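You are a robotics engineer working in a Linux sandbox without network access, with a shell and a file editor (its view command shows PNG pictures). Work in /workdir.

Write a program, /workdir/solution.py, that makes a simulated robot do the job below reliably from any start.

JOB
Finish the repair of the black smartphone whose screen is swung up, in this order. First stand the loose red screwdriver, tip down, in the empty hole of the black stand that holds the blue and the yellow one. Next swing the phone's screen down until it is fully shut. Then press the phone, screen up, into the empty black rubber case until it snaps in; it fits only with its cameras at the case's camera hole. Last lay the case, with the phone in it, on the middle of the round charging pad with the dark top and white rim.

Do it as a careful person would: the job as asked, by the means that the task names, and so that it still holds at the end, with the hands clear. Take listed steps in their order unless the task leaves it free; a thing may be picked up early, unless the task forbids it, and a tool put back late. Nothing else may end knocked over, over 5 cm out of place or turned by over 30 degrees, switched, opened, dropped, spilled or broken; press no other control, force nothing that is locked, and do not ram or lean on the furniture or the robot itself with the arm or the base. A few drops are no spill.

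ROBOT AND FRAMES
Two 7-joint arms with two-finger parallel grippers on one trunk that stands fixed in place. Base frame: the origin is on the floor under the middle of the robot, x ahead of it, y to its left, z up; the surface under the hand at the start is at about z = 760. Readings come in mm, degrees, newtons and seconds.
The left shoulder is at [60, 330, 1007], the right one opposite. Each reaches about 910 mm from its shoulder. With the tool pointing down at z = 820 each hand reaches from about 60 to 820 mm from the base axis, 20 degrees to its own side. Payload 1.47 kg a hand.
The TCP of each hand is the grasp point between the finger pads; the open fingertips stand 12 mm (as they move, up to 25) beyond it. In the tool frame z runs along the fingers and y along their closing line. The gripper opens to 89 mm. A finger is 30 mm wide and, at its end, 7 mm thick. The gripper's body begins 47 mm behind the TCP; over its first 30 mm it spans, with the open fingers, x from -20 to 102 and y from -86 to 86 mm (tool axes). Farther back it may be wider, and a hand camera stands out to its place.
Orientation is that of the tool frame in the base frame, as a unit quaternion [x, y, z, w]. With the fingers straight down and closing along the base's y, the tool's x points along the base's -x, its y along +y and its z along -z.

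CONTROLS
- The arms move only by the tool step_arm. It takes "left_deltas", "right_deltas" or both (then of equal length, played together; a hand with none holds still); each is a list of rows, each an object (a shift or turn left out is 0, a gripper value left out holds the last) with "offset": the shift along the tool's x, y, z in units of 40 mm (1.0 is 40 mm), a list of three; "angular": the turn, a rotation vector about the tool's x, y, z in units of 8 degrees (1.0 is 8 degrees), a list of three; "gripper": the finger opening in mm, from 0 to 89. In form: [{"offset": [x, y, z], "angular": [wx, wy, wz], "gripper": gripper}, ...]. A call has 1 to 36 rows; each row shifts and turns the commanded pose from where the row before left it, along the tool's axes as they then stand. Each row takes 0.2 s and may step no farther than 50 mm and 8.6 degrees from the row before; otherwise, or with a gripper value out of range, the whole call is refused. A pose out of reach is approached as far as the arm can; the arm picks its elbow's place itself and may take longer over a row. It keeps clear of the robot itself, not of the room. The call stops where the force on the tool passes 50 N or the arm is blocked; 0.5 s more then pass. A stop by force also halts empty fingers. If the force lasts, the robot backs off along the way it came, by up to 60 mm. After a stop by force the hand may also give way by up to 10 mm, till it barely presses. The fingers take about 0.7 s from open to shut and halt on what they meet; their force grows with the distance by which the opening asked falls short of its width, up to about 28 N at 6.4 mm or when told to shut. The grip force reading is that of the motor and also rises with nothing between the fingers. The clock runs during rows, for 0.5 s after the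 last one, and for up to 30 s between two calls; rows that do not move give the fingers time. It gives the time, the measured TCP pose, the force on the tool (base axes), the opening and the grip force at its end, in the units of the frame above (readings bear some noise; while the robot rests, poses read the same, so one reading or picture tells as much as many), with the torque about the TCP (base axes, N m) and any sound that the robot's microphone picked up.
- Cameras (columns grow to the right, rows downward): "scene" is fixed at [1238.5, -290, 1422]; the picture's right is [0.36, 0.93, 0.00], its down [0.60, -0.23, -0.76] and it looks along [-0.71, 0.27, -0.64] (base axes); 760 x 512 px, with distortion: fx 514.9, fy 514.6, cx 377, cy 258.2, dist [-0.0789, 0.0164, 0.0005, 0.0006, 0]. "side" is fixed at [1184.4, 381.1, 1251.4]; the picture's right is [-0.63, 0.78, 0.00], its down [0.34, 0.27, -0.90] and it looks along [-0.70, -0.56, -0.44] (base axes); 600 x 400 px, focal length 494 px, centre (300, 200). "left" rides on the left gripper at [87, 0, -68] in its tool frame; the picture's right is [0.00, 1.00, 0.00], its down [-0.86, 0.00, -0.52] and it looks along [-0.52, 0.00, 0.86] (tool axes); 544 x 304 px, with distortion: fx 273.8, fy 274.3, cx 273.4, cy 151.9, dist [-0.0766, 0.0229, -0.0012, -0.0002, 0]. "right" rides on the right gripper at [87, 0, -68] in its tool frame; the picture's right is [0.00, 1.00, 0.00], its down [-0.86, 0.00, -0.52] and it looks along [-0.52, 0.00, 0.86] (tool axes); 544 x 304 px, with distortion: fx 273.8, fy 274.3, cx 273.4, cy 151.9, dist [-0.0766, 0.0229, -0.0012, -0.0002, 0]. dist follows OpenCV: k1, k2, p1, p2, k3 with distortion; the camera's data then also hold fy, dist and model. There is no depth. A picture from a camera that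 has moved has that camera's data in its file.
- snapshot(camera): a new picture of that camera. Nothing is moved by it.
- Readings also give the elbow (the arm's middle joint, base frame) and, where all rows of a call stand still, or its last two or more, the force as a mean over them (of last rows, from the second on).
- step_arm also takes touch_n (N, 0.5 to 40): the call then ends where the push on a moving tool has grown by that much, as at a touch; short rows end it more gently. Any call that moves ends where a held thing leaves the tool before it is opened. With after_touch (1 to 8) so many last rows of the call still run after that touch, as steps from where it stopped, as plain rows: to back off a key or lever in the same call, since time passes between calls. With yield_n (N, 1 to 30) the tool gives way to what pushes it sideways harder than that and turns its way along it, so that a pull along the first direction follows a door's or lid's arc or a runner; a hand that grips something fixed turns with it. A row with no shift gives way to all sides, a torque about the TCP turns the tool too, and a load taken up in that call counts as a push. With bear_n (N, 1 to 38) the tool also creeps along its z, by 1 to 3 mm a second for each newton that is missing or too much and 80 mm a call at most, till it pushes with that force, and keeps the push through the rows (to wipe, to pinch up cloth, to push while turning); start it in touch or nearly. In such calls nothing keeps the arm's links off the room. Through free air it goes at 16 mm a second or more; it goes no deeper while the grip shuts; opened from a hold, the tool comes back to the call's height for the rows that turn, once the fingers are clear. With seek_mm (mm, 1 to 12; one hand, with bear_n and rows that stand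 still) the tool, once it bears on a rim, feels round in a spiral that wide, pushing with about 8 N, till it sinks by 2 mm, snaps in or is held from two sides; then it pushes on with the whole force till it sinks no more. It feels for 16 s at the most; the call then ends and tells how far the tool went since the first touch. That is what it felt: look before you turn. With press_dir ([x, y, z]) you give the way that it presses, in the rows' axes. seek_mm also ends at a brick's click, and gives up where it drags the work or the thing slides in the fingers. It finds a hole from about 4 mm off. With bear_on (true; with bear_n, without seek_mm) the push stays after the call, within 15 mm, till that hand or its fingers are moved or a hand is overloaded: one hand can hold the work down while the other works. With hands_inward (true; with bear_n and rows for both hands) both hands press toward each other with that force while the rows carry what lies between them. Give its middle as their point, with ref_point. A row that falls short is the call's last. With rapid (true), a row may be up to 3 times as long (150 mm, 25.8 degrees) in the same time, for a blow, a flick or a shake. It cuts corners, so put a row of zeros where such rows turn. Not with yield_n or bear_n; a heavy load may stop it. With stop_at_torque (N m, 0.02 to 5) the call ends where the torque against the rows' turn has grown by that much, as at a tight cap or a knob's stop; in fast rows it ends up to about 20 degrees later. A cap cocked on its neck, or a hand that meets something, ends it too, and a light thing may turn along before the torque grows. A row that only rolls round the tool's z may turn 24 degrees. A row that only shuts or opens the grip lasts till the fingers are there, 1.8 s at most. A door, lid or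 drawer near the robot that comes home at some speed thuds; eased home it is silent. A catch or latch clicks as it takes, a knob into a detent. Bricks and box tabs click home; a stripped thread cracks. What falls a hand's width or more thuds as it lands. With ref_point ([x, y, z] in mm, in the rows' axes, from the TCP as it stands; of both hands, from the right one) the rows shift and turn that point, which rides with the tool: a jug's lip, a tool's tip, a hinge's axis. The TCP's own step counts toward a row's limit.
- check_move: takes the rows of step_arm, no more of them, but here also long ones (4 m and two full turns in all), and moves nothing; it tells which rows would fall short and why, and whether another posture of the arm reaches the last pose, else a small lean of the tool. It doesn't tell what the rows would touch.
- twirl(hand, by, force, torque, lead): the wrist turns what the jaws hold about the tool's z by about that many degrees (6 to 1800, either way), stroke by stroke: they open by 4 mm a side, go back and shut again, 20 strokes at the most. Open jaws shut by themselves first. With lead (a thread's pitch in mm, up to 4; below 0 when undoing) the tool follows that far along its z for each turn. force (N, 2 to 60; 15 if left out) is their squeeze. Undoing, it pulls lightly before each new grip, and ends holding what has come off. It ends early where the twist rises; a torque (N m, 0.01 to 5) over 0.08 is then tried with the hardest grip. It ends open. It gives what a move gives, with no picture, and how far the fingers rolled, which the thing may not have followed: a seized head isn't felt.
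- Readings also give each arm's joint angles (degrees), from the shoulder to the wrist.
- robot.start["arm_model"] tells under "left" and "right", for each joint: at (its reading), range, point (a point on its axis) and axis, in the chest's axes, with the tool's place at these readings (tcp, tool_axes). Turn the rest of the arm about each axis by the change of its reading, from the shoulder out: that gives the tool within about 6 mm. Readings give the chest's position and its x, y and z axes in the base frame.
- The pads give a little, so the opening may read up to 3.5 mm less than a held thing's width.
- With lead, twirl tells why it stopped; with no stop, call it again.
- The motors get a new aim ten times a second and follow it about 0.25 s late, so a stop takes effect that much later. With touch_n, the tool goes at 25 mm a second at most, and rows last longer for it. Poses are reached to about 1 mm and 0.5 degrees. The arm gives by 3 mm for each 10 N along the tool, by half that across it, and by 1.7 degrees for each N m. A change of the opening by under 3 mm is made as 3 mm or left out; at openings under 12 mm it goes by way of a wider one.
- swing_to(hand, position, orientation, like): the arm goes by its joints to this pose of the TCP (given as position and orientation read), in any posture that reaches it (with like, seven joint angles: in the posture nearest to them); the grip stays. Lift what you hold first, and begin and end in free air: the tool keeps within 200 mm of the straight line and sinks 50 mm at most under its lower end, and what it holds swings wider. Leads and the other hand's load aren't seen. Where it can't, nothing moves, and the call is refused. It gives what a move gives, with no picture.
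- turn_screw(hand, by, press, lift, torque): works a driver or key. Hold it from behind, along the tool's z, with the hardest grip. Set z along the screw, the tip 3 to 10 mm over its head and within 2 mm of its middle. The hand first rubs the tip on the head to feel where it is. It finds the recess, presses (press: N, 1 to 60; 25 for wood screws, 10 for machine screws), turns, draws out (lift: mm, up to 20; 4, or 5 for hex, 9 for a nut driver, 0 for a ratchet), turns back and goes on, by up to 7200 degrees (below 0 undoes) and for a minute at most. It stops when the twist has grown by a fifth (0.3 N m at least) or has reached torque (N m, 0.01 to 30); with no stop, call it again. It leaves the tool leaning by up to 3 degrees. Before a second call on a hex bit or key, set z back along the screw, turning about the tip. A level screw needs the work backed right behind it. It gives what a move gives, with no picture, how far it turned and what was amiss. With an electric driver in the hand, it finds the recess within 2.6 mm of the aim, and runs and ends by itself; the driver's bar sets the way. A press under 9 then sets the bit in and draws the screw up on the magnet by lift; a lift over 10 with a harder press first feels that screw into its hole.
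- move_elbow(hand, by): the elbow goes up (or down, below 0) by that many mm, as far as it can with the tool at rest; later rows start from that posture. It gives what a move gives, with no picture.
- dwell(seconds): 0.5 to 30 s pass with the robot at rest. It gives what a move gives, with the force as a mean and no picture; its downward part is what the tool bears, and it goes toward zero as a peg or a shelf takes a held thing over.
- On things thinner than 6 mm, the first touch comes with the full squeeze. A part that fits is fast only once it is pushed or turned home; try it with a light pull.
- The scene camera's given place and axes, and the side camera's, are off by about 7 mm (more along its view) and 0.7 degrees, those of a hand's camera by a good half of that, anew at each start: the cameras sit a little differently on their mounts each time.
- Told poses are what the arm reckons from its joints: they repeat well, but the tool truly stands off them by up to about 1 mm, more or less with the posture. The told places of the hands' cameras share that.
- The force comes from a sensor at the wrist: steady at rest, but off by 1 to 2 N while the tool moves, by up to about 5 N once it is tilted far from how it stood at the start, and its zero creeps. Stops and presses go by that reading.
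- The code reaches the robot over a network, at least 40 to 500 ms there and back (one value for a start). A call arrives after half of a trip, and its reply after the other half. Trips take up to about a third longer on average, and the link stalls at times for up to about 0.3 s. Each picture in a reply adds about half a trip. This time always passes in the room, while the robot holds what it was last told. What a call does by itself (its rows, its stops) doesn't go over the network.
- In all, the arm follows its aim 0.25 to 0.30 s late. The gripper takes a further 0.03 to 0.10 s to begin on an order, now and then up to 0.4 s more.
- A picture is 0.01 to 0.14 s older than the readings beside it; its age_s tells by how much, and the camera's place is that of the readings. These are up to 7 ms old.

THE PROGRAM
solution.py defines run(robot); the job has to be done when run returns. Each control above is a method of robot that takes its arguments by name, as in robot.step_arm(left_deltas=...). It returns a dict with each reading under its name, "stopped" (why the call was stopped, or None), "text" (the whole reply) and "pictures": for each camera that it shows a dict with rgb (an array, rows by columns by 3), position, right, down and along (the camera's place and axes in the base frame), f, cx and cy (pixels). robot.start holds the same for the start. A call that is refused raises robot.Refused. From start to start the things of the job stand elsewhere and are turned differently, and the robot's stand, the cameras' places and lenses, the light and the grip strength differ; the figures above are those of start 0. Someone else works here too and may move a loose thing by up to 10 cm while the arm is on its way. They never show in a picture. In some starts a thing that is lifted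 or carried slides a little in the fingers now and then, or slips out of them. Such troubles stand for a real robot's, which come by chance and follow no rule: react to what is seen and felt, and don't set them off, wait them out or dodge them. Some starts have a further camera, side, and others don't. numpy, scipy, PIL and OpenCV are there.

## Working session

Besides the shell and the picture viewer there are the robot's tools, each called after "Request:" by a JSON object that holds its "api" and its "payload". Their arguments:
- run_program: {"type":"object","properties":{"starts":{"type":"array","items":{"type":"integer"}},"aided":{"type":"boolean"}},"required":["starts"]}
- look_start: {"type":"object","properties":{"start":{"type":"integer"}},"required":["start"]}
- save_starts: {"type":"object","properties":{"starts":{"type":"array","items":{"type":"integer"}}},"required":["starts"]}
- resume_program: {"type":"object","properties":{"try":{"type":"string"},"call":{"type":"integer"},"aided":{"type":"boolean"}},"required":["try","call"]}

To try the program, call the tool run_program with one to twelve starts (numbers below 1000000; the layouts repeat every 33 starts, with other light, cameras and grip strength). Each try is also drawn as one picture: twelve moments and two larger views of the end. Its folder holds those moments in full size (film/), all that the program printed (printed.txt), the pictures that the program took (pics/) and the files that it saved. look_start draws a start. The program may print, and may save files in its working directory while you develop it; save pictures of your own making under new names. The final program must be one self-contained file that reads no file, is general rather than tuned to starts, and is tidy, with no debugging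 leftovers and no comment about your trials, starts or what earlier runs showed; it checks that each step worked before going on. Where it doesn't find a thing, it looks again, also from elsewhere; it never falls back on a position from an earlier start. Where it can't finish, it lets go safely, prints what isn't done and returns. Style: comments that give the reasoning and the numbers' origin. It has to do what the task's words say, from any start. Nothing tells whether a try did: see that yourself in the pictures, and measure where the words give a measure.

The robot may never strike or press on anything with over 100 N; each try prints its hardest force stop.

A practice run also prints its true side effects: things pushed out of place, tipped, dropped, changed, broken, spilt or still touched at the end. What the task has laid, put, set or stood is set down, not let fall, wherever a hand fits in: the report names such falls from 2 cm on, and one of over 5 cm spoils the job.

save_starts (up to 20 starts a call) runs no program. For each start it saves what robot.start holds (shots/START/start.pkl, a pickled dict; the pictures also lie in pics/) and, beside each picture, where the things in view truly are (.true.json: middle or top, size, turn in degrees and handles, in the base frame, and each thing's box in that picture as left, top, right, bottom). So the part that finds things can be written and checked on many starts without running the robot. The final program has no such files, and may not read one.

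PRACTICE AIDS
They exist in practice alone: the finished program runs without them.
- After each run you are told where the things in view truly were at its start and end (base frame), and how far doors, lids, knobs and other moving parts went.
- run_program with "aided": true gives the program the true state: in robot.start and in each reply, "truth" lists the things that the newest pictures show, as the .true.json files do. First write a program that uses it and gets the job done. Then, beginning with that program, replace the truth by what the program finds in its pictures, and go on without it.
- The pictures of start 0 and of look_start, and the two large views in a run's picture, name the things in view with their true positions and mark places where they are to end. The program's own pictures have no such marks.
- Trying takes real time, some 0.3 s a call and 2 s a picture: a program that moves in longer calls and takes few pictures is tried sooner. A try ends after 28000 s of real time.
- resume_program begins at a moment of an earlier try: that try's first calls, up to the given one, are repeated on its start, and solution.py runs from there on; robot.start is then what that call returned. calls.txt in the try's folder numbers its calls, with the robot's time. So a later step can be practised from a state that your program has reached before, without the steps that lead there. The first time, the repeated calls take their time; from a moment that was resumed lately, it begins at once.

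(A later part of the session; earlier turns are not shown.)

```bash
cd /workdir && cat src/j2.py
```

```text
HAND_OUTLINE = [Box(-22, 22, -88, 88, 10), Box(-40, 112, -42, 42, 20)]
ABOVE_RIM = TABLE + 10.3 + fingertip(SHUT_PHONE.width)

def flat_hold(model, flip, along):
    return Pose([along, 0, fingertip(model.width) + 2.3], tool(flip))

def level(pose, height=TABLE):
    return Pose(pose.p, turn(UP, pose.yaw)).at_height(height)

def room_by_stand(bench, thing, hold):
    rods = (thing * hold).local(bench.rods)
    return min([(box.distance(rods) - np.repeat([12, 4], 3)).min() for box in HAND_OUTLINE]
               + [CASE_BOX.distance(thing.local(bench.rods[:3])).min() - 12])

def flat_routes(bench, thing, hold, height, goals):
    start, goal = level(thing, max(height, thing.p[2] + 15)), goals[0]
    outward = unit(np.cross(goal.p - start.p + [1e-3, 0, 0], UP))
    outward *= np.sign(outward @ (start.p - bench.rods[1]))
    half = wrap(goal.yaw - start.yaw) / 2
    for swing in (half, half - np.sign(half) * 180):
        routes = []
        for bow in (0, 40, 80, 120):
            route = [start, Pose((start.p + goal.p) / 2 + bow * outward, turn(UP, start.yaw + swing)), *goals]
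            rooms = np.array([room_by_stand(bench, pose, hold) for pose in path(start, route[1:], [0] * len(route), 20, 12)])
            tight = np.maximum(15 - rooms, 0)
            routes.append((tight.max() ** 2 / 40 + tight.mean() / 4 + bow / 80 + abs(swing) / 90, route))
        cost, route = min(routes, key=lambda entry: entry[0])
        yield cost, route, [pose * hold for pose in (thing + 70 * UP, thing, *route)]

def feel_pose(hand, model, thing, hold):
    hand.set_opening(0)
    points = []
    for x, y in ((30, 0), (-30, 16), (-30, -16)):
        spot = thing * Pose([x, y, model.thickness + fingertip(0)], hold.R)
        hand.go(spot + 16 * UP)
        if not hand.touch(spot + -14 * UP, 2.5, step=1.5):
            raise Trouble(f"the {model.name} can't be felt where it was seen")
        points.append(hand.pose.point([0, 0, fingertip(0)]))
    hand.go(spot + 30 * UP)
    hand.set_opening(89)
    normal = unit(np.cross(points[1] - points[0], points[2] - points[0]))
    rise = ((points[0] - thing.p) @ normal - model.thickness - 0.5) / normal[2]
    felt = Pose(thing.p + rise * UP, Rotation.from_rotvec(np.cross(thing.R[:, 2], normal)).as_matrix() @ thing.R)
    note('felt', model, felt, 'tilt', felt.tilt, 'seen', thing.p[2], thing.tilt)
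    return level(felt) if felt.p[2] < TABLE + 2 else felt

def pick_flat(bench, hand, model, hold, case=None):
    hidden = case and case.point(CASED_PHONE.hull)
    hand.set_opening(89)
    thing = bench.close_in(hand, model, lambda pose: pose * hold + 70 * UP, hidden)
    if bench.attempt or thing.tilt > 0.5:
        bench.poses[model] = feel_pose(hand, model, thing, hold)
    hand.go(bench.poses[model] * hold + 20 * UP)
    thing = bench.close_in(hand, model, lambda pose: pose * hold + 20 * UP, hidden)
    on_case = case and CASE_BOX.distance(case.local(thing.p)) < 0
    for along in (hold.p[0], -30, -52):
        grip = (thing * Pose([along, *hold.p[1:]], hold.R)).at_least(ABOVE_RIM if on_case else 0)
        hand.go(grip + 20 * UP)
        hand.touch(grip, 4, step=3)
        if hand.pose.p[2] < grip.p[2] + 3.5:
            across = hand.pose.R[:, 1]
            return hand.grasp(model, thing + across * (across @ (hand.pose.p - thing.p)))
        hand.go(grip + 20 * UP)
    raise Trouble(f"the fingers met something beside the {model.name}")

def watch_phone(hand, case, reaches, least):
    before, view = hand.pose * hand.grip_pose, hand.look(past_load=False).without(case.point(CASED_PHONE.hull))
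    pose, support = fit(SHUT_PHONE, [view], before, np.array([20, 1, 0.02, 0.02, 0.02, 1, 0.5]), reaches)
    note('watch', hand.load, pose, round(support, 2), before.local(pose.p))
    if support < 0.35:
        raise Trouble("the phone has shifted in the fingers")
    if apart(pose.point([73, 0, 0]), before.point([73, 0, 0])) > least:
        hand.grip_pose = hand.pose.inverse() * pose

def lower_into_case(bench, phone, case):
    options = []
    for flip in (0, 180):
        hold = flat_hold(SHUT_PHONE, flip, -8)
        peeks = []
        for side in (-1, 1):
            spots = [Pose(case.point(hold.R @ [14, side * y, -30]), case.R) for y in (36, 28, 20, 12)]
            peeks.append(next((spot for spot in spots if room_by_stand(bench, spot, hold) > 3), spots[-1]))
        peeks.sort(key=lambda pose: apart(pose.p, phone.p))
        options += [(cost, (hold, route), poses) for cost, route, poses in flat_routes(bench, phone, hold, TABLE + 30, [*peeks, case + 8 * UP])]
    hand, (hold, (start, via, *peeks, _)) = bench.choose(options)
    pick_flat(bench, hand, SHUT_PHONE, hold, case)
    if phone.p[2] < TABLE + 2:
        watch_phone(hand, case, (4, 2, 1.5, 1.5), 0)
    hand.go(hand.placing(start), step=10)
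    for way in ([via], [case + 25 * UP]):
        hand.go(*map(hand.placing, [*way, peeks[0]]), step=30, angle=7)
        views = [hand.look()]
        hand.go(hand.placing(peeks[1]), step=20)
        views.append(hand.look())
        seen, support = fit(CASED_PHONE, views, case, reaches=(6, 4, 2, 1.5, 1.5))
        note('peek', CASE, seen, round(support, 2), case.local(seen.p), wrap(seen.yaw - case.yaw))
        if support < 0.7:
            raise Trouble("the case is not where it was")
        case = bench.poses[CASE] = level(seen)
        watch_phone(hand, case, (10, 6, 3, 1.5, 1.5), 3)
        hand.go(hand.placing(case + 14 * UP), step=10)
        hand.settle(hand.placing(case + 14 * UP))
        hand.touch(hand.placing(case + 4 * UP), 2.5, step=1.5)
        note('rise', SHUT_PHONE, hand.pose * hand.grip_pose, (hand.pose * hand.grip_pose).p - case.p)
        if (hand.pose * hand.grip_pose).p[2] < TABLE + 9:
            break
    hand.release()
    bench.poses[SHUT_PHONE] = case
    hand.go(hand.pose + 35 * UP, step=20)
    return hand, hold

def feel_screen(hand, case, hold, along):
    spot = case * Pose([along, 0, fingertip(20)], hold.R)
    hand.go(spot + 26 * UP)
    hand.touch(spot + 5 * UP, step=1.5)
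    note('top', SHUT_PHONE, case, along, hand.pose.p[2] - spot.p[2], hand.sounds)
    return hand.pose.p[2] - spot.p[2]

def nudge_phone(bench, hand, hold):
    case = bench.poses[CASE]
    ends = [feel_screen(hand, case, hold, along) for along in (40, -40)]
    hand.rise(hand.pose.p[2] + 30)
    if min(ends) < 6.5:
        raise Trouble("the phone lies askew on the case")
    if hand.heard("snap"):
        return
    high_end = np.sign(ends[0] - ends[1]) * (np.ptp(ends) > 2.5)
    end_hold = Pose([58 * high_end, *hold.p[1:]], hold.R)
    grip = (case * (end_hold if room_by_stand(bench, case, end_hold) > 5 else hold)).at_least(ABOVE_RIM)
    hand.set_opening(89)
    hand.go(grip + 25 * UP)
    hand.touch(grip, 4, step=3)
    hand.set_opening(SHUT_PHONE.width - 3)
    note('nudge', None, None, ends, hand.opening)
    if high_end:
        lifted = grip + 2 * UP
        hand.go(lifted, lifted + -6 * high_end * case.R[:, 0], step=2)
    hand.set_opening(89)
    hand.rise(hand.pose.p[2] + 35)

def press_home(bench, hand, hold):
    case = bench.poses[CASE]
    for _ in range(4):
        hand.set_opening(20)
        height = feel_screen(hand, case, hold, 0)
        if height < 6.5:
            return False
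        if (height < 13 or hand.heard("snap")) and hand.press_until("snap"):
            return True
        nudge_phone(bench, hand, hold)
    raise Trouble("the phone doesn't snap in")

def case_phone(bench):
    case, phone = bench.poses.get(CASE), bench.poses[SHUT_PHONE]
    if case and apart(case.p, phone.p) < 120:
        phone = bench.inspect(SHUT_PHONE, phone, case.point(CASED_PHONE.hull))
        views = [view.without(phone and phone.point(SHUT_PHONE.hull)) for view in bench.close_views]
        seen, support = fit(CASED_PHONE, views, case, reaches=(10, 6, 3, 1.5))
        note('refit', CASE, seen, support)
        case = bench.poses[CASE] = seen if support > 0.6 else case
    else:
        case = bench.find(CASE)
        phone = bench.find(SHUT_PHONE, case.point(CASED_PHONE.hull))
    if phone and apart(phone.p, case.p) > 8:
        hand, hold = lower_into_case(bench, phone, case)
    else:
        holds = [flat_hold(SHUT_PHONE, flip, -8) for flip in (0, 180)]
        hand, hold = bench.choose([(-min(room_by_stand(bench, case, hold), 15), hold, [case * hold + 70 * UP, case * hold]) for hold in holds])
    if not press_home(bench, hand, hold):
        hand.rise(CRUISE)
        bench.find(SHUT_PHONE, bench.poses[CASE].point(CASED_PHONE.hull))
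        raise Trouble("the case is still empty")
    bench.poses[CASED_PHONE] = bench.poses[CASE]


def study_pad(bench):
    pad = bench.find(PAD)
    views, top = bench.close_views, pad.p + 10 * UP
    hand = bench.hands_near(top)[0]
    for yaw in (125, 0, -125):
        view = hand.look_at(top, bearing(top - hand.shoulder) + yaw, 0)
        views += [view] if view else []
    bench.poses[PAD] = fit(PAD, views, pad)[0]
    top = bench.poses[PAD].p + 10 * UP
    untidy = clutter(views, top)
    bench.ways = ways_onto_pad(views, top, untidy)
    bench.untidy = untidy[np.linalg.norm(untidy - top, axis=1) > 165]

def on_pad(pad, yaw, along, across, height=10):
    return Pose(pad.p + turn(UP, yaw) @ [along, across, height], turn(UP, yaw))

def slide_home(bench, hand, home):
    if apart((hand.pose * hand.grip_pose).p, home.p) > 3:
        height = max((hand.pose * hand.grip_pose).p[2], home.p[2]) + 1.5
        hand.go(hand.placing(level(hand.pose * hand.grip_pose, height)), step=5, angle=2)
        met = hand.touch(hand.placing(home + 1.5 * UP), 4, step=4)
        note('slid', CASED_PHONE, hand.pose * hand.grip_pose, met, (hand.pose * hand.grip_pose).p - home.p, hand.read('force'))
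        hand.touch(hand.pose.at_height(hand.placing(home).p[2] - 1), 2.5, step=1)
    bench.poses[CASED_PHONE] = level(hand.pose * hand.grip_pose, home.p[2])
    hand.release()
    hand.go(hand.pose + 60 * UP, step=15)

def carry_to_pad(bench, case):
    pad, options = bench.poses[PAD], []
    for way, flip in itertools.product(bench.ways, (0, 180)):
        hold = flat_hold(CASED_PHONE, flip, way.grip)
        entry, home = on_pad(pad, way.yaw, -way.back, way.off + way.aside), on_pad(pad, way.yaw, 0, way.off)
        peeks = [on_pad(pad, way.yaw, -25 * hold.R[0, 0] - way.grip, y, way.height) for y in (-80, 80)]
        peek = max(peeks, key=lambda pose: min(room_by_stand(bench, pose, hold), 20) * 20 - apart(pose.p, case.p))
        low = [(CASE_BOX, peek), (CASE_BOX, entry), *((box, entry * hold) for box in HAND_OUTLINE)]
        risk = np.sum(np.min([box.distance(pose.local(bench.untidy)) for box, pose in low], axis=0) < 8) / 6
        options += [(way.cost + risk + cost, (way, hold, route), poses)
                    for cost, route, poses in flat_routes(bench, case, hold, TABLE + 42, [peek, entry.at_height(peek.p[2]), entry, home])]
    hand, (way, hold, (start, via, peek, above, entry, home)) = bench.choose(options)
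    note('way', None, None, [round(float(x), 1) for x in way], round(hold.yaw), hand.name, [start, via, peek, above, home], hold)
    bench.way = way, hold
    pick_flat(bench, hand, CASED_PHONE, hold)
    hand.go(hand.placing(start), step=10)
    hand.go(hand.placing(via), hand.placing(peek), step=30, angle=7)
    seen, support = fit(PAD, [hand.look()], pad)
    note('peek', PAD, seen, support, seen.p - pad.p)
    if support < 0.4 or apart(seen.p, pad.p) > 5:
        bench.ways = None
        raise Trouble("the pad is not where it was")
    hand.go(hand.placing(above), step=25)
    met = hand.touch(hand.placing(entry + -0.5 * UP), 2.5, step=3)
    note('down', CASED_PHONE, hand.pose * hand.grip_pose, met, (hand.pose * hand.grip_pose).p - entry.p, hand.read('force'))
    slide_home(bench, hand, home)

def shift_on_pad(bench, case):
    way, hold = bench.way
    home = on_pad(bench.poses[PAD], way.yaw, 0, way.off)
    hand, _ = bench.choose([(0, None, [case * hold + 70 * UP, case * hold, home * hold])])
    pick_flat(bench, hand, CASED_PHONE, hold)
    slide_home(bench, hand, home)

def lies_on_middle(bench, case):
    views = bench.close_views
    pad, support = fit(PAD_RIM, [view.without(case.point(CASED_PHONE.hull)) for view in views], bench.poses[PAD], reaches=(10, 6, 3, 1.5))
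    if support > 0.4:
        bench.poses[PAD] = pad
    charging = max(green(view.colours(case.point(grid((0, 0), 22, 1.0, 10)))[0]).sum() for view in views)
    note('laid', CASED_PHONE, case, case.tilt, 'green', charging)
    note('pad', PAD, pad, support, case.local(pad.p))
    return charging > 60 and apart(case.p, bench.poses[PAD].p) < 12 and case.tilt < 5

def lay_on_pad(bench):
    if not bench.ways:
        study_pad(bench)
    case = bench.find(CASED_PHONE)
    if not (bench.way and CASE_BOX.distance(case.local(bench.poses[PAD].p)) < 36 and bench.attempt != 3):
        carry_to_pad(bench, case)
    elif lies_on_middle(bench, case):
        return
    else:
        shift_on_pad(bench, case)
    if not lies_on_middle(bench, bench.find(CASED_PHONE)):
        raise Trouble("the case isn't flat on the middle of the pad")
```

```bash
cd /workdir && cat src/m0.py src/v0.py
```

```text
import collections
import copy
import itertools

import cv2
import numpy as np
from scipy import ndimage
from scipy.optimize import least_squares
from scipy.sparse.csgraph import connected_components
from scipy.spatial.distance import cdist
from scipy.spatial.transform import Rotation

UP = np.array([0.0, 0.0, 1.0])
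TABLE = 760.0
CRUISE = TABLE + 195
HIGH = TABLE + 300
SIDE = {"left": 1, "right": -1}


class Trouble(Exception):
    """A step can't go on as planned."""


def unit(v):
    return np.asarray(v, float) / np.linalg.norm(v)
def turn(axis, degrees):
    return Rotation.from_rotvec(unit(axis) * degrees, degrees=True).as_matrix()
def spin(vector):
    return Rotation.from_rotvec(vector, degrees=True).as_matrix()
def heading(degrees):
    return np.array([np.cos(np.radians(degrees)), np.sin(np.radians(degrees)), 0.0])
def bearing(v):
    return float(np.degrees(np.arctan2(v[1], v[0])))
def wrap(degrees):
    return (degrees + 180) % 360 - 180
def apart(a, b):
    return float(np.linalg.norm(np.subtract(a[:2], b[:2])))
def tool(yaw, pitch=0.0):
    """camera side toward heading(yaw)"""
    return turn(UP, yaw) @ np.diag([1.0, -1.0, -1.0]) @ turn([0, 1, 0], pitch)
def fingertip(opening):
    return float(np.interp(opening, [0, 12, 30, 50, 72, 80, 89], [23.8, 24.8, 24.5, 22.4, 17.6, 15.2, 11.6]))


class Pose:
    def __init__(self, p, R):
        self.p, self.R = np.array(p, float), R
    @property
    def yaw(self):
        return bearing(self.R[:, 0])
    @property
    def tilt(self):
        return np.degrees(np.arccos(min(abs(self.R[2, 2]), 1)))
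    def point(self, local):
        return self.p + np.asarray(local, float) @ self.R.T
    def local(self, points):
        return (np.asarray(points, float) - self.p) @ self.R
    def __mul__(self, other):
        return Pose(self.point(other.p), self.R @ other.R)
    def inverse(self):
        return Pose(-self.p @ self.R, self.R.T)
    def __add__(self, shift):
        return Pose(self.p + shift, self.R)
    def at_height(self, z):
        return self + (z - self.p[2]) * UP
    def at_least(self, z):
        return self.at_height(max(z, self.p[2]))


def swing_and_roll(a, b):
    axis = np.cross(a.R[:, 2], b.R[:, 2])
    swing = axis / (np.linalg.norm(axis) + 1e-12) * np.degrees(np.arctan2(np.linalg.norm(axis), a.R[:, 2] @ b.R[:, 2]))
    rest = (Rotation.from_rotvec(swing, degrees=True).as_matrix() @ a.R).T @ b.R
    return swing, bearing(rest[:, 0])

def path(start, poses, laps, step, angle):
    line = [start]
    for b, lap in zip(poses, laps):
        a = line[-1]
        swing, roll = swing_and_roll(a, b)
        roll += 360 * lap
        n = int(max(np.linalg.norm(b.p - a.p) / step, np.hypot(np.linalg.norm(swing), roll) / angle)) + 1
        line += [Pose(a.p + (b.p - a.p) * t, Rotation.from_rotvec(swing * t, degrees=True).as_matrix() @ a.R @ turn(UP, roll * t))
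                 for t in np.arange(1, n + 1) / n]
    return line

def to_rows(line):
    return [{"offset": (a.local(b.p) / 40).tolist(),
             "angular": (Rotation.from_matrix(a.R.T @ b.R).as_rotvec(degrees=True) / 8).tolist()}
            for a, b in zip(line, line[1:])]


class Hand:
    def __init__(self, robot, name, readings, sounds):
        self.robot, self.name, self.readings, self.sounds = robot, name, readings, sounds
        self.shoulder = np.array([60.0, 330.0 * SIDE[name], 1007.0])
        picture = robot.start["pictures"][name]
        self.camera = self.pose.inverse() * Pose(picture["position"], np.transpose([picture[axis] for axis in ("right", "down", "along")]))
        self.load = None
        self.grip_pose = None
        self.load_width = 0.0
        self.trail = []

    def read(self, key):
        return np.array(self.readings[self.name + "_" + key], float)
    @property
    def pose(self):
        return Pose(self.read("position"), Rotation.from_quat(self.read("orientation")).as_matrix())
    @property
    def opening(self):
        return float(self.read("grip_width"))

    def take(self, reply):
        self.readings.update(reply)
        if reply.get("heard"):
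            self.sounds.append(str(reply["heard"]))
        return reply.get("stopped")
    def heard(self, *words):
        return any(word in sound for sound in self.sounds for word in words)

    def send(self, rows, **options):
        for i in range(0, len(rows), 36):
            stopped = self.take(self.robot.step_arm(**{self.name + "_deltas": rows[i:i + 36]}, **options))
            if stopped:
                return stopped
        return None

    def move(self, poses, laps=None, step=45, angle=8, **options):
        line = path(self.pose, poses, laps or [0] * len(poses), step, angle)
        stopped = self.send(to_rows(line), **options)
        self.trail += [self.pose] if stopped or options else line[1:]
        return stopped

    def wrist_ways(self, poses, wrist):
        ways = [(abs(wrist), wrist, [])]
        for a, b in zip(poses, poses[1:]):
            change = swing_and_roll(a, b)[1] + wrap(bearing(b.p - self.shoulder) - bearing(a.p - self.shoulder))
            free = np.trace(a.R.T @ b.R) < 2.97 and min(a.p[2], b.p[2]) > TABLE + 150
            ways = [(max(worst, abs(w + change + 360 * k), 100) + 20 * abs(k), w + change + 360 * k, laps + [k])
                    for worst, w, laps in ways for k in ((0, -1, 1) if free else (0,))]
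        return sorted(ways)

    def strain(self, poses):
        reaches = [apart(pose.p - 200 * pose.R[:, 2], self.shoulder) for pose in poses]
        reach = max(reaches)
        wrist = self.wrist_ways(poses, wrap(bearing(poses[0].p - self.shoulder) - poses[0].yaw))[0][0]
        if reach > 780 or wrist > 215:
            return np.inf
        return reach / 200 + max(reach - 650, 0) / 10 + max(300 - min(reaches), 0) / 25 + max(wrist - 150, 0) / 5

    def plan(self, poses):
        for worst, _, laps in self.wrist_ways([self.pose, *poses], -SIDE[self.name] * self.read("joint angles")[6])[:3]:
            rows = to_rows(path(self.pose, poses, laps, 400, 60))
            if worst < 215 and not any("short" in key for key in self.robot.check_move(**{self.name + "_deltas": rows})):
                return laps
        return None

    @property
    def holds(self):
        return self.load is not None and abs(self.opening - self.load_width) < 4

    def check_load(self):
        if self.load and not self.holds:
            raise Trouble(f"the {self.load.name} slipped out of the fingers")

    def rise(self, height):
        for _ in range(2):
            if self.pose.p[2] < height - 5:
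                self.move([self.pose.at_height(height)])

    def go(self, *poses, laps=None, step=45, angle=8):
        stopped = self.move(poses, laps, step, angle)
        self.check_load()
        if stopped and "held thing" not in stopped:
            raise Trouble(f"the {self.name} arm was {stopped}")
        if np.linalg.norm(self.pose.p - poses[-1].p) > 3:
            self.move(poses[-1:])
        if np.linalg.norm(self.pose.p - poses[-1].p) > 5:
            raise Trouble(f"the {self.name} arm fell short")

    def swing(self, goal):
        upright = abs(self.read("joint angles")[4]) < 75 and self.pose.R[2, 2] < -0.8
        height = CRUISE if upright else HIGH
        self.rise(height)
        goal, outward = goal.at_least(height), bearing(goal.p - self.shoulder)
        like = [-SIDE[self.name] * outward, 10, 0, 110, 0, 60, -SIDE[self.name] * wrap(outward - goal.yaw)]
        try:
            stopped = self.take(self.robot.swing_to(hand=self.name, position=goal.p.tolist(), like=like,
                                                    orientation=Rotation.from_matrix(goal.R).as_quat().tolist()))
        except self.robot.Refused:
            return False
        return not stopped

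    def travel(self, goal, *then):
        if not self.swing(goal):
            return False
        if then or np.linalg.norm(self.pose.p - goal.p) > 5:
            if not self.plan([goal, *then]):
                return False
            self.go(goal)
        return True

    def park(self):
        spot = Pose([350, 450 * SIDE[self.name], HIGH + 30], tool(0))
        if np.linalg.norm(self.pose.p - spot.p) > 20:
            self.swing(spot)

    def settle(self, goal):
        for _ in range(4):
            now = self.pose
            twist = Rotation.from_matrix(now.R.T @ goal.R).as_rotvec(degrees=True)
            if apart(goal.p, now.p) < 0.25 and np.linalg.norm(twist) < 0.2:
                break
            self.send([{"offset": (0.6 * now.local(goal.p) / 40).tolist(), "angular": (0.6 * twist / 8).tolist()}])

    def touch(self, goal, force=3.0, step=2.0):
        stopped = self.move([goal], step=step, angle=2, touch_n=force)
        self.check_load()
        return bool(stopped)

    def press_until(self, *sounds):
        for force in (12, 24, 32, 38):
            if not self.heard(*sounds):
                self.send([{}] * 6, bear_n=force)
        note('pressed', None, None, self.pose.p[2] - fingertip(self.opening) - TABLE, self.sounds, self.read('force'))
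        self.rise(self.pose.p[2] + 30)
        return self.heard(*sounds)

    def set_opening(self, opening):
        self.load = None
        self.send([{"gripper": opening}])

    def grasp(self, model, pose):
        before = self.opening
        self.set_opening(0)
        if not model.width - 4 < self.opening < model.width + 2:
            trouble = Trouble(f"the fingers shut to {self.opening:.0f} mm, not on the {model.name}")
            self.set_opening(min(before, 89))
            raise trouble
        self.load, self.load_width, self.grip_pose = model, self.opening, self.pose.inverse() * pose
        self.trail = [self.pose]

    def placing(self, pose):
        return pose * self.grip_pose.inverse()

    def release(self):
        self.set_opening(min(self.opening + (14 if self.opening < 30 else 7), 89))

    def put_back(self):
        origin = self.trail[0]
        self.go(*[pose.at_least(origin.p[2] + 12) for pose in reversed(self.trail)])
        self.touch(origin + -2 * UP)

    def look(self, past_load=True):
        reply = self.robot.snapshot(camera=self.name)
        self.take(reply)
        view = View(reply["pictures"][self.name], self)
        return view.without((self.pose * self.grip_pose).point(self.load.hull)) if self.load and past_load else view

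    def look_at(self, point, yaw, pitch):
        R = tool(yaw, pitch)
        along, camera = R @ self.camera.R[:, 2], R @ self.camera.p
        pose = Pose(point - camera + along * (CRUISE + camera[2] - point[2]) / along[2], R)
        if not self.travel(pose):
            return None
        if self.opening < 80:
            self.set_opening(89)
        return self.look()

class View:
    def __init__(self, picture, hand):
        self.rgb = np.asarray(picture["rgb"], np.float32)
        self.focal = np.array([picture["f"], picture.get("fy", picture["f"])])
        self.centre = np.array([picture["cx"], picture["cy"]])
        self.dist = picture.get("dist", [0] * 5)
        self.hand, self.tool_pose = hand, hand.pose
        self.clear = np.ones(self.rgb.shape[:2], np.uint8)
        for side in (-1, 1):
            self.hide(hand.pose.point([(x, side * (hand.opening / 2 + y), fingertip(hand.opening) + z) for x in (-17, 17)
                                       for y, z in ((-2, 2), (9, 2), (-2, -45), (13, -18), (26, -45))]))
    def hide(self, corners):
        cv2.fillConvexPoly(self.clear, cv2.convexHull(self.pixels(corners)[0].round().astype(np.int32)), 0)
    def without(self, corners):
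        view = copy.copy(self)
        if corners is not None:
            view.clear = self.clear.copy()
            view.hide(corners)
        return view
    @property
    def place(self):
        return self.tool_pose.point(self.hand.camera.p)
    @property
    def axes(self):
        return self.tool_pose.R @ self.hand.camera.R
    def pixels(self, points):
        local = (np.asarray(points) - self.place) @ self.axes
        depth = np.maximum(local[..., 2], 1.0)
        x, y = np.clip(local[..., 0] / depth, -1.4, 1.4), np.clip(local[..., 1] / depth, -1.4, 1.4)
        k1, k2, p1, p2, k3 = self.dist
        r2 = x * x + y * y
        radial = 1 + r2 * (k1 + r2 * (k2 + r2 * k3))
        bent = np.stack([x * radial + 2 * p1 * x * y + p2 * (r2 + 2 * x * x),
                         y * radial + 2 * p2 * x * y + p1 * (r2 + 2 * y * y)], -1)
        return bent * self.focal + self.centre, depth
    def sample(self, pixels, image=None):
        pixels = np.asarray(pixels, np.float32)
        seen = cv2.remap(self.clear[:-1, :-1], pixels, None, cv2.INTER_NEAREST) > 0
        return cv2.remap(self.rgb if image is None else image, pixels, None, cv2.INTER_LINEAR, borderMode=cv2.BORDER_REPLICATE), seen
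    def colours(self, points, image=None):
        return self.sample(self.pixels(points)[0], image)

def grid(centre, half, step, z):
    x, y = (np.arange(-h, h + step / 2, step) + c for c, h in zip(centre, np.broadcast_to(half, 2)))
    return np.stack(np.meshgrid(x, y, [z], indexing="ij"), -1)[:, :, 0]

def calibrate(hand, views):
    told, error = hand.camera, np.zeros(6)
    plane = grid(np.mean([v.place for v in views], axis=0), 450, 1.3, TABLE + 4)
    flats = []
    for view in views:
        colour, seen = view.colours(plane)
        grey = np.log(colour.sum(2) + 40)
        grey -= cv2.GaussianBlur(grey, None, 5)
        seen &= np.linalg.norm(plane - view.place, axis=2) < 600
        flats.append((np.clip(128 + 150 * grey, 0, 255).astype(np.uint8), cv2.erode(seen.astype(np.uint8), np.ones((17, 17)))))
    pairs = []
    for (a, (flat_a, seen_a)), (b, (flat_b, seen_b)) in itertools.combinations(zip(views, flats), 2):
        here = cv2.goodFeaturesToTrack(flat_a, 250, 0.05, 8, mask=seen_a & seen_b, blockSize=7)
        if here is None or np.linalg.norm(a.place - b.place) < 40:
            continue
        there = cv2.calcOpticalFlowPyrLK(flat_a, flat_b, here, None, winSize=(15, 15), maxLevel=2)[0]
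        back = cv2.calcOpticalFlowPyrLK(flat_b, flat_a, there, None, winSize=(15, 15), maxLevel=2)[0]
        good = (np.linalg.norm(back - here, axis=2)[:, 0] < 0.3) & (np.linalg.norm(there - here, axis=2)[:, 0] < 15)
        rays = [(plane[0, 0] + 1.3 * np.c_[spots[good, 0, ::-1], np.zeros(good.sum())] - v.place) @ v.axes
                for v, spots in ((a, here), (b, there))]
        pairs.append((a, b, *rays))
    def misses(guess):
        hand.camera = told * Pose(guess[:3], spin(guess[3:]))
        gaps = [guess / [4, 4, 4, 0.4, 0.4, 0.4] * 0.5]
        for a, b, ray_a, ray_b in pairs:
            ray_a, ray_b, base = ray_a @ a.axes.T, ray_b @ b.axes.T, b.place - a.place
            across = np.cross(ray_a, ray_b)
            size = np.linalg.norm(across, axis=1)
            height = a.place[2] + ray_a[:, 2] * (np.cross(base, ray_b) * across).sum(1) / size ** 2 - TABLE
            gaps += [across @ base / size, (height - 6.5) * 0.1]
        return np.concatenate(gaps)
    for scale in (2.0, 0.4):
        error = least_squares(misses, error, loss="cauchy", f_scale=scale, x_scale=[4, 4, 4, 0.4, 0.4, 0.4]).x
    hand.camera = told * Pose(error[:3], spin(error[3:]))

def top_view(views, plane):
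    colours, weights = [], []
    for view in views:
        colour, seen = view.colours(plane)
        ray = view.place - plane
        reach = np.linalg.norm(ray, axis=2)
        colours.append(colour)
        weights.append(seen * (ray[..., 2] / reach) ** 4 / reach + 1e-12)
    colours, weights = np.array(colours), np.array(weights)
    order = np.argsort(colours.sum(3), axis=0)
    below = np.cumsum(np.take_along_axis(weights, order, 0), axis=0)
    middle = np.take_along_axis(order, (below < below[-1] / 2).sum(0, keepdims=True), 0)
    return np.take_along_axis(colours, middle[..., None], 0)[0], below[-1] > 1e-8
```

```bash
cd /workdir && cat src/v1.py src/j0.py
```

```text
def ramp(value, low, high):
    return np.clip((value - low) / (high - low), 0, 1)
def unblack(c):
    return 2 * c.max(-1) - c.min(-1)
def dark(c):
    return ramp(np.log(unblack(c) + 1), np.log(125), np.log(48))
def light(c):
    return ramp(np.log(c.min(-1) + 1), np.log(45), np.log(190))
def red(c):
    return ramp(redness(c) / (c[..., 0] + c[..., 1] + 20), 0.1, 0.4) * (c[..., 0] > c[..., 2])
def blue(c):
    return ramp((c[..., 2] - c[..., :2].max(-1)) / (c[..., 2] + c[..., 1] + 20), 0.1, 0.25)
def yellow(c):
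    return ramp((c[..., :2].min(-1) - c[..., 2]) / (c[..., 2] + c[..., 1] + 20), 0.38, 0.55)
def green(c):
    return ramp(c[..., 1] - np.maximum(c[..., 0], c[..., 2]), 25, 50)
def brightness(c):
    return c.max(-1)
def redness(c):
    return c[..., 0] - 2 * c[..., 1] + c[..., 2]

class Box:
    def __init__(self, x0, x1, y0, y1, radius=0.0):
        self.middle = np.array([x0 + x1, y0 + y1]) / 2
        self.core = np.abs([x1 - x0, y1 - y0]) / 2 - radius
        self.radius = radius
    def distance(self, points):
        q = np.abs(points[..., :2] - self.middle) - self.core
        return np.linalg.norm(np.maximum(q, 0), axis=-1) + np.minimum(q.max(-1), 0) - self.radius
    def rim(self, low, high, inward=False):
        angles = np.arange(7.5, 360, 15) if self.core.any() else np.arange(2.5, 360, 5)
        normals = [heading(a)[:2] for a in angles]
        spots = [np.sign(n) * self.core + n * self.radius for n in normals]
        for axis, side in itertools.product((0, 1), (-1, 1)):
            n, along = np.eye(2)[axis] * side, np.eye(2)[1 - axis]
            for s in np.linspace(-1, 1, int(self.core[1 - axis] / 1.3)):
                normals.append(n)
                spots.append(n * (self.core + self.radius) + along * self.core * s)
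        return edges(np.array(spots) + self.middle, np.array(normals) * (-1 if inward else 1), low, high)

def edges(spots, normals, low, high):
    return np.c_[spots, np.broadcast_to(low, len(spots)), np.broadcast_to(high, len(spots)), normals]

LYING = np.array([20, 20, 0.02, 0.02, 0.02, 20, 1])
PROPPED = np.array([20, 20, 10, 5, 5, 20, 0.5])
class Model:
    def __init__(self, name, tests, outline, tone, enough, turns=360, tall=None, size=(0, 0, 0)):
        self.name, self.tests, self.outline, self.tone = name, tests, outline, tone
        self.enough, self.turns, self.tall = enough, turns, tall
        self.width, self.thickness = size[1], size[2]
        self.hull = (np.array(list(itertools.product((-1, 1), (-1, 1), (0, 2)))) * size / 2)

INSIDE, AROUND = (-99, -1), (2, 8)
CASE_BOX, CASE_HOLE = Box(-76, 76, -39, 39, 14), Box(42, 67, -33, -7.5, 6)
PHONE_BOX = Box(-73, 73, -36, 36, 11.5)
PLATES = [Box(-66, -51, 4, 29), Box(-38, -25, -29, -13), Box(46, 69, -29, -4)]
HANDLE = Box(-33, 55, -5.5, 5.5, 2)
STAND_BOX = Box(-45, 45, -22, 22, 5)
SOCKETS = (-28.5, 0.0, 28.5)
PAD_TOP = Box(-39.5, 39.5, -39.5, 39.5, 39.5)

CASE = Model("case", [(dark, 5, CASE_BOX, (-12, -2), AROUND), (dark, 5, CASE_BOX, INSIDE, AROUND), (dark, 2, CASE_HOLE, (1.5, 6), (-99, -3))],
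             np.r_[CASE_BOX.rim(1.5, 9), CASE_HOLE.rim(0.5, 1.3, inward=True)], unblack, 0.2)
SHUT_PHONE = Model("shut phone", [(dark, 5, PHONE_BOX, (-12, -3), AROUND), (dark, 5, PHONE_BOX, INSIDE, AROUND)],
                   PHONE_BOX.rim(7, 7), unblack, 0.28, turns=180, size=(146, 72, 8))
CASED_PHONE = Model("phone in its case", CASE.tests[:2], CASE_BOX.rim(1.5, 9), unblack, 0.28, turns=180, size=(152, 78, 10))
OPEN_PHONE = Model("open phone", [(light, 5, plate, INSIDE, (1, 4)) for plate in PLATES]
                   + [(light, 5, PHONE_BOX, (-2, 0.5), AROUND), (dark, 5, PHONE_BOX, (-7, -3), (-1.5, 0.5))],
                   np.concatenate([plate.rim(5, 5, inward=True) for plate in PLATES] + [Box(-71, 71, -34, 34, 10).rim(6, 6)]), brightness, 0.1,
                   tall=(Box(-73, 73, -46, -35), 80))
def driver_outline():
    along = np.arange(-22, 54, 2.5)
    radius = np.interp(along, [-23, 0, 15, 38, 55], [6, 6, 5, 5, 5.8])
    sides = [edges(np.c_[along, side * radius], np.tile([0, side], (len(along), 1)), 6, 6) for side in (-1, 1)]
    ends = [edges(np.c_[[x] * 5, np.linspace(-1, 1, 5)], np.tile([np.sign(x), 0], (5, 1)), 6 - r, 6 + r) for x, r in ((-33, 2.5), (55, 5))]
    return np.concatenate(sides + ends)
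DRIVER = Model("red screwdriver", [(red, 6, HANDLE, INSIDE, AROUND), (red, 6, Box(35, 55, -5, 5), INSIDE, AROUND), (red, 6, Box(-33, -13, -5, 5), INSIDE, AROUND),
                                   (light, 6, Box(-54, -35, -2.5, 2.5), INSIDE, (1, 5))],
               driver_outline(), lambda c: -redness(c), 0.24, size=(110, 12, 12))
STAND = Model("driver stand", [(dark, 4, STAND_BOX, INSIDE, AROUND), (dark, 4, STAND_BOX, (-5, -1), (1, 5))]
              + [(colour, 80, Box(-36, 36, -8, 8, 8), (-99, 0), (30, 40), 0.03) for colour in (blue, yellow)],
              STAND_BOX.rim(0.5, 4), unblack, 0.2, turns=180,
              tall=(Box(-40, 40, -11.5, 11.5), 41))
PAD = Model("charging pad", [(light, 10, PAD_TOP, (1, 6), (-8, -2)), (light, 10, PAD_TOP, (1, 6), (-35, -8)), (light, 10, PAD_TOP, (1, 6), (10, 16))],
            PAD_TOP.rim(10, 10), lambda c: c.min(-1), 0.25, turns=1)
PAD_RIM = Model("charging pad", [], Box(-45, 45, -45, 45, 45).rim(3, 9), lambda c: -c.min(-1), 0, turns=1)

def search(model, views, centre, half, step=2.0, count=3, yaws=None):
    plane = grid(centre, np.add(half, 90), step, centre[2])
    tops = {z: top_view(views, plane + z * UP) for z in {test[1] for test in model.tests}}
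    maps = [np.dstack([shade(tops[z][0]) * tops[z][1], tops[z][1]]).astype(np.float32) for shade, z, *_ in model.tests]
    spots = grid((0, 0), step * (88 // step), step, 0)
    yaws, scores = np.arange(0, model.turns, 4) if yaws is None else yaws, []
    for yaw in yaws:
        product = 1.0
        for shades, test in zip(maps, model.tests):
            box, bands, cap = test[2], test[3:5], (test[5:] or (1,))[0]
            d = box.distance(spots @ turn(UP, yaw))
            masks = (ramp(d - inner, -step / 2, step / 2) - ramp(d - outer, -step / 2, step / 2) for inner, outer in bands)
            more, less = (cv2.filter2D(shades, -1, (mask / mask.sum()).astype(np.float32)) for mask in masks)
            contrast = more[..., 0] / np.maximum(more[..., 1], 1e-3) - less[..., 0] / np.maximum(less[..., 1], 1e-3)
            product = product * np.clip(contrast * ramp(np.minimum(more[..., 1], less[..., 1]), 0, 0.4) / cap, 0.01, 1)
        scores.append(product)
    best, which = np.max(scores, 0) ** (1 / len(maps)), np.argmax(scores, 0)
    best[(np.abs(plane[..., :2] - centre[:2]) > half).any(-1)] = -1
    found = []
    for _ in range(count):
        at = np.unravel_index(best.argmax(), best.shape)
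        found.append((float(best[at]), Pose(plane[at], turn(UP, yaws[which[at]]))))
        best[np.linalg.norm(plane - plane[at], axis=2) < np.min(half) / 4] = -1
    return found

def fit(model, views, pose, slack=LYING, reaches=(5, 3, 1.5, 1.5)):
    moved = np.zeros(7)
    spots, low, high = model.outline[:, :2], model.outline[:, 2], model.outline[:, 3]
    normals = np.c_[model.outline[:, 4:], np.zeros(len(spots))]
    tones = [model.tone(cv2.GaussianBlur(v.rgb, None, 0.7)) for v in views]
    for reach in reaches:
        offsets, rows, gaps, strengths = np.linspace(-reach, reach, 41), [], [], []
        for view, tone in zip(views, tones):
            eye = pose.local(view.place)
            facing = ((eye[:2] - spots) * normals[:, :2]).sum(1) > 0
            points = np.c_[spots, np.where(facing, low, high)]
            ray = points - eye
            pixel = np.linalg.norm(ray, axis=1) / view.focal[0]
            lines = points[:, None] + normals[:, None] * (offsets + moved[6] * pixel[:, None])[..., None]
            values, seen = view.colours(pose.point(lines), tone)
            slope = ndimage.gaussian_filter1d(values, 2.0, axis=1, order=1, mode="nearest") / (offsets[1] - offsets[0])
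            peak = (slope * (1 - 0.5 * (offsets / reach) ** 2)).argmax(1)
            steepest = slope[np.arange(len(peak)), peak]
            weight = np.maximum(slope - 0.5 * steepest[:, None], 1e-9) * (np.abs(np.arange(41) - peak[:, None]) <= 10)
            pull = normals - np.outer((normals * ray).sum(1) / ray[:, 2], UP)
            use = seen.all(1)
            if model.tall:
                box, top = model.tall
                climb = np.linspace(0, 1, 12)[:, None] * (top - points[:, 2]) / ray[:, 2]
                use &= (points[:, 2] > top) | (box.distance(points + climb[..., None] * ray) > 0).all(0)
            rows.append(np.c_[pull, np.radians(np.cross(points, pull)), pixel][use])
            gaps.append((weight @ offsets / weight.sum(1))[use])
            strengths.append((steepest * pixel)[use])
        rows, gaps, sharp = np.concatenate(rows), np.concatenate(gaps), ramp(np.concatenate(strengths), 2, 8)
        change = np.zeros(7)
        for _ in range(6):
            weight = sharp / (1 + ((gaps - rows @ change) / (reach / 4)) ** 2)
            change = np.linalg.solve(rows.T * weight @ rows + np.diag(slack ** -2.0), rows.T * weight @ gaps - moved / slack ** 2)
        moved += change
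        pose = pose * Pose(change[:3], Rotation.from_rotvec(change[3:6], degrees=True).as_matrix())
    DBG.update(swell=moved[6],res=gaps-rows@change,rows=rows,sharp=sharp)
    return pose, float(np.sum(sharp * (np.abs(gaps - rows @ change) < 0.8)) / max(len(gaps), 20))
DBG={}

def like(model, pose, before):
    """Of a symmetric thing's two poses, the one nearer to how it lay before."""
    flipped = model.turns == 180 and abs(wrap(pose.yaw - before.yaw)) > 90
    return Pose(pose.p, pose.R @ turn(UP, 180 * flipped))

def recognise(model, views, near):
    starts = search(model, views, near.p, 115, count=2)
    if model is DRIVER:
        starts += [search(model, views, near.at_height(TABLE + lift).p, 115, count=1)[0] for lift in (8, 16)]
    elif model.width:
        starts += search(model, views, near.p + 6 * UP, 45, yaws=near.yaw + np.arange(-28, 29, 4)) + [(0.25, near)]
    results = []
    for score, start in starts:
        start = like(model, start, near)
        pose, support = fit(model, views, start.at_height(TABLE if model is DRIVER else near.p[2]))
        if model.width:
            propped, better = fit(model, views, start.at_least(TABLE + 7), PROPPED, (8, 5, 3, 1.5, 1.5))
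            if better > support + 0.04 and TABLE - 5 < propped.p[2] < TABLE + 30:
                pose, support = propped, better
        results.append((score * support ** 2 * (model is not DRIVER or score > 0.45), pose, score, support))
    rating, pose, score, support = max(results, key=lambda entry: entry[0])
    note('recognise', model, pose, len(views), round(score, 2), round(support, 2))
    return pose, rating


class Bench:
    def __init__(self, robot):
        readings, sounds = dict(robot.start), []
        self.hands = [Hand(robot, name, readings, sounds) for name in SIDE]
        self.surveys = []
        self.poses = {}
        self.close_views = []
        self.rods = None
        self.bare_spot = None
        self.ways = None
        self.untidy = None
        self.way = None
        self.attempt = 0
        self.survey([View(robot.start["pictures"][hand.name], hand) for hand in self.hands])

    def survey(self, views):
        shift_x, shift_y, twist = ((0, 0, 0), (60, -70, 35), (-40, 80, -35))[len(self.surveys) % 3]
        for hand in self.hands:
            if self.surveys:
                self.make_room(hand)
            side = SIDE[hand.name]
            for x, y, z, yaw, pitch in ((310, 330, 0, -130, -10), (420, 220, 25, -90, 0), (490, 200, 25, -15, 25), (400, 200, 25, 20, 10), (440, 200, -40, 90, 0)):
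                if hand.travel(Pose([x + shift_x, (y + shift_y) * side, HIGH + z], tool((yaw + twist) * side, pitch))):
                    views.append(hand.look())
            if not self.surveys:
                calibrate(hand, [view for view in views if view.hand is hand])
            hand.park()
        self.surveys.append(views)
        return views

    def make_room(self, hand):
        for other in self.hands:
            if other is not hand:
                other.park()

    def hands_near(self, point):
        return sorted(self.hands, key=lambda hand: apart(point, hand.shoulder))

    def look_closely(self, point, twist=0):
        for hand in self.hands_near(point):
            self.make_room(hand)
            outward, views = bearing(point - hand.shoulder) + twist, []
            first = 1 if wrap(hand.pose.yaw - outward) > 0 else -1
            for yaw, pitch in ((60, 20), (-60, 20), (0, 10), (130, 0), (-130, 0)):
                view = hand.look_at(point, outward + first * yaw, pitch) if len(views) < 2 else None
                views += [view] if view else []
            if len(views) == 2:
                return views
        return []

    def inspect(self, model, guess, hidden=None, twist=0):
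        before = self.poses.get(model)
        for _ in range(2):
            self.close_views = self.look_closely(guess.p, twist)
            if not self.close_views:
                return None
            pose, rating = recognise(model, [view.without(hidden) for view in self.close_views], guess)
            expected = before and apart(pose.p, before.p) < 25 and abs(wrap(pose.yaw - before.yaw)) < 15
            if rating < model.enough * (0.6 if expected else 1):
                return None
            if apart(pose.p, guess.p) < 40:
                break
            guess = pose
        self.poses[model] = like(model, pose, before or pose)
        return self.poses[model]

    def guesses(self, model, hidden):
        known = self.poses.get(model)
        yield from [known] * (2 if known else 0)
        centre, half = (known.at_height(TABLE).p, 200) if known else (np.array([540, 0, TABLE]), (300, 700))
        for views in ([] if known else self.surveys) + [None] * min(2, 6 - len(self.surveys)):
            views = [view.without(hidden) for view in views or self.survey([])]
            ranked = []
            for score, pose in search(model, views, centre, half, 2.5, count=8):
                nearest = sorted(views, key=lambda view: (not view.colours([[pose.p]])[1].all(), apart(view.place, pose.p)))
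                ranked.append((score * fit(model, nearest[:3], pose)[1] ** 2, pose))
                note('guess', model, pose, round(score, 2), round(ranked[-1][0], 2))
            ranked.sort(key=lambda entry: -entry[0])
            yield from (pose for rank, pose in ranked if rank > max(model.enough / 3, ranked[0][0] / 2) and (not known or apart(pose.p, centre) < 200))

    def find(self, model, hidden=None):
        for guess, twist in zip(self.guesses(model, hidden), itertools.cycle((0, 35, -35))):
            pose = self.inspect(model, guess, hidden, twist)
            if pose:
                return pose
        raise Trouble(f"the {model.name} is nowhere to be seen")

    def choose(self, options):
        ranked = sorted(((cost + hand.strain(poses), hand, option, poses) for cost, option, poses in options for hand in self.hands),
                        key=lambda entry: entry[0])
        ranked = [entry for entry in ranked if entry[0] < np.inf][:16]
        skip = self.attempt // 2 % max(sum(entry[0] < ranked[0][0] + 8 for entry in ranked), 1)
        for cost, hand, option, poses in ranked[skip:] + ranked[:skip]:
            self.make_room(hand)
            note('choose', None, None, hand.name, cost)
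            if hand.travel(*poses):
                return hand, option
        raise Trouble("neither arm reaches")

    def close_in(self, hand, model, hover, hidden=None):
        for _ in range(3):
            before, view = self.poses[model], hand.look().without(hidden)
            pose, support = fit(model, [view], before)
            note('close_in', model, pose, round(support, 2))
            if support < 0.5 or apart(pose.p, before.p) > 6:
                raise Trouble(f"the {model.name} is not where it was")
            self.poses[model] = pose
            if apart(pose.p, before.p) < 2.5:
                return pose
            hand.go(hover(pose))
        raise Trouble(f"the {model.name} doesn't lie still")
```

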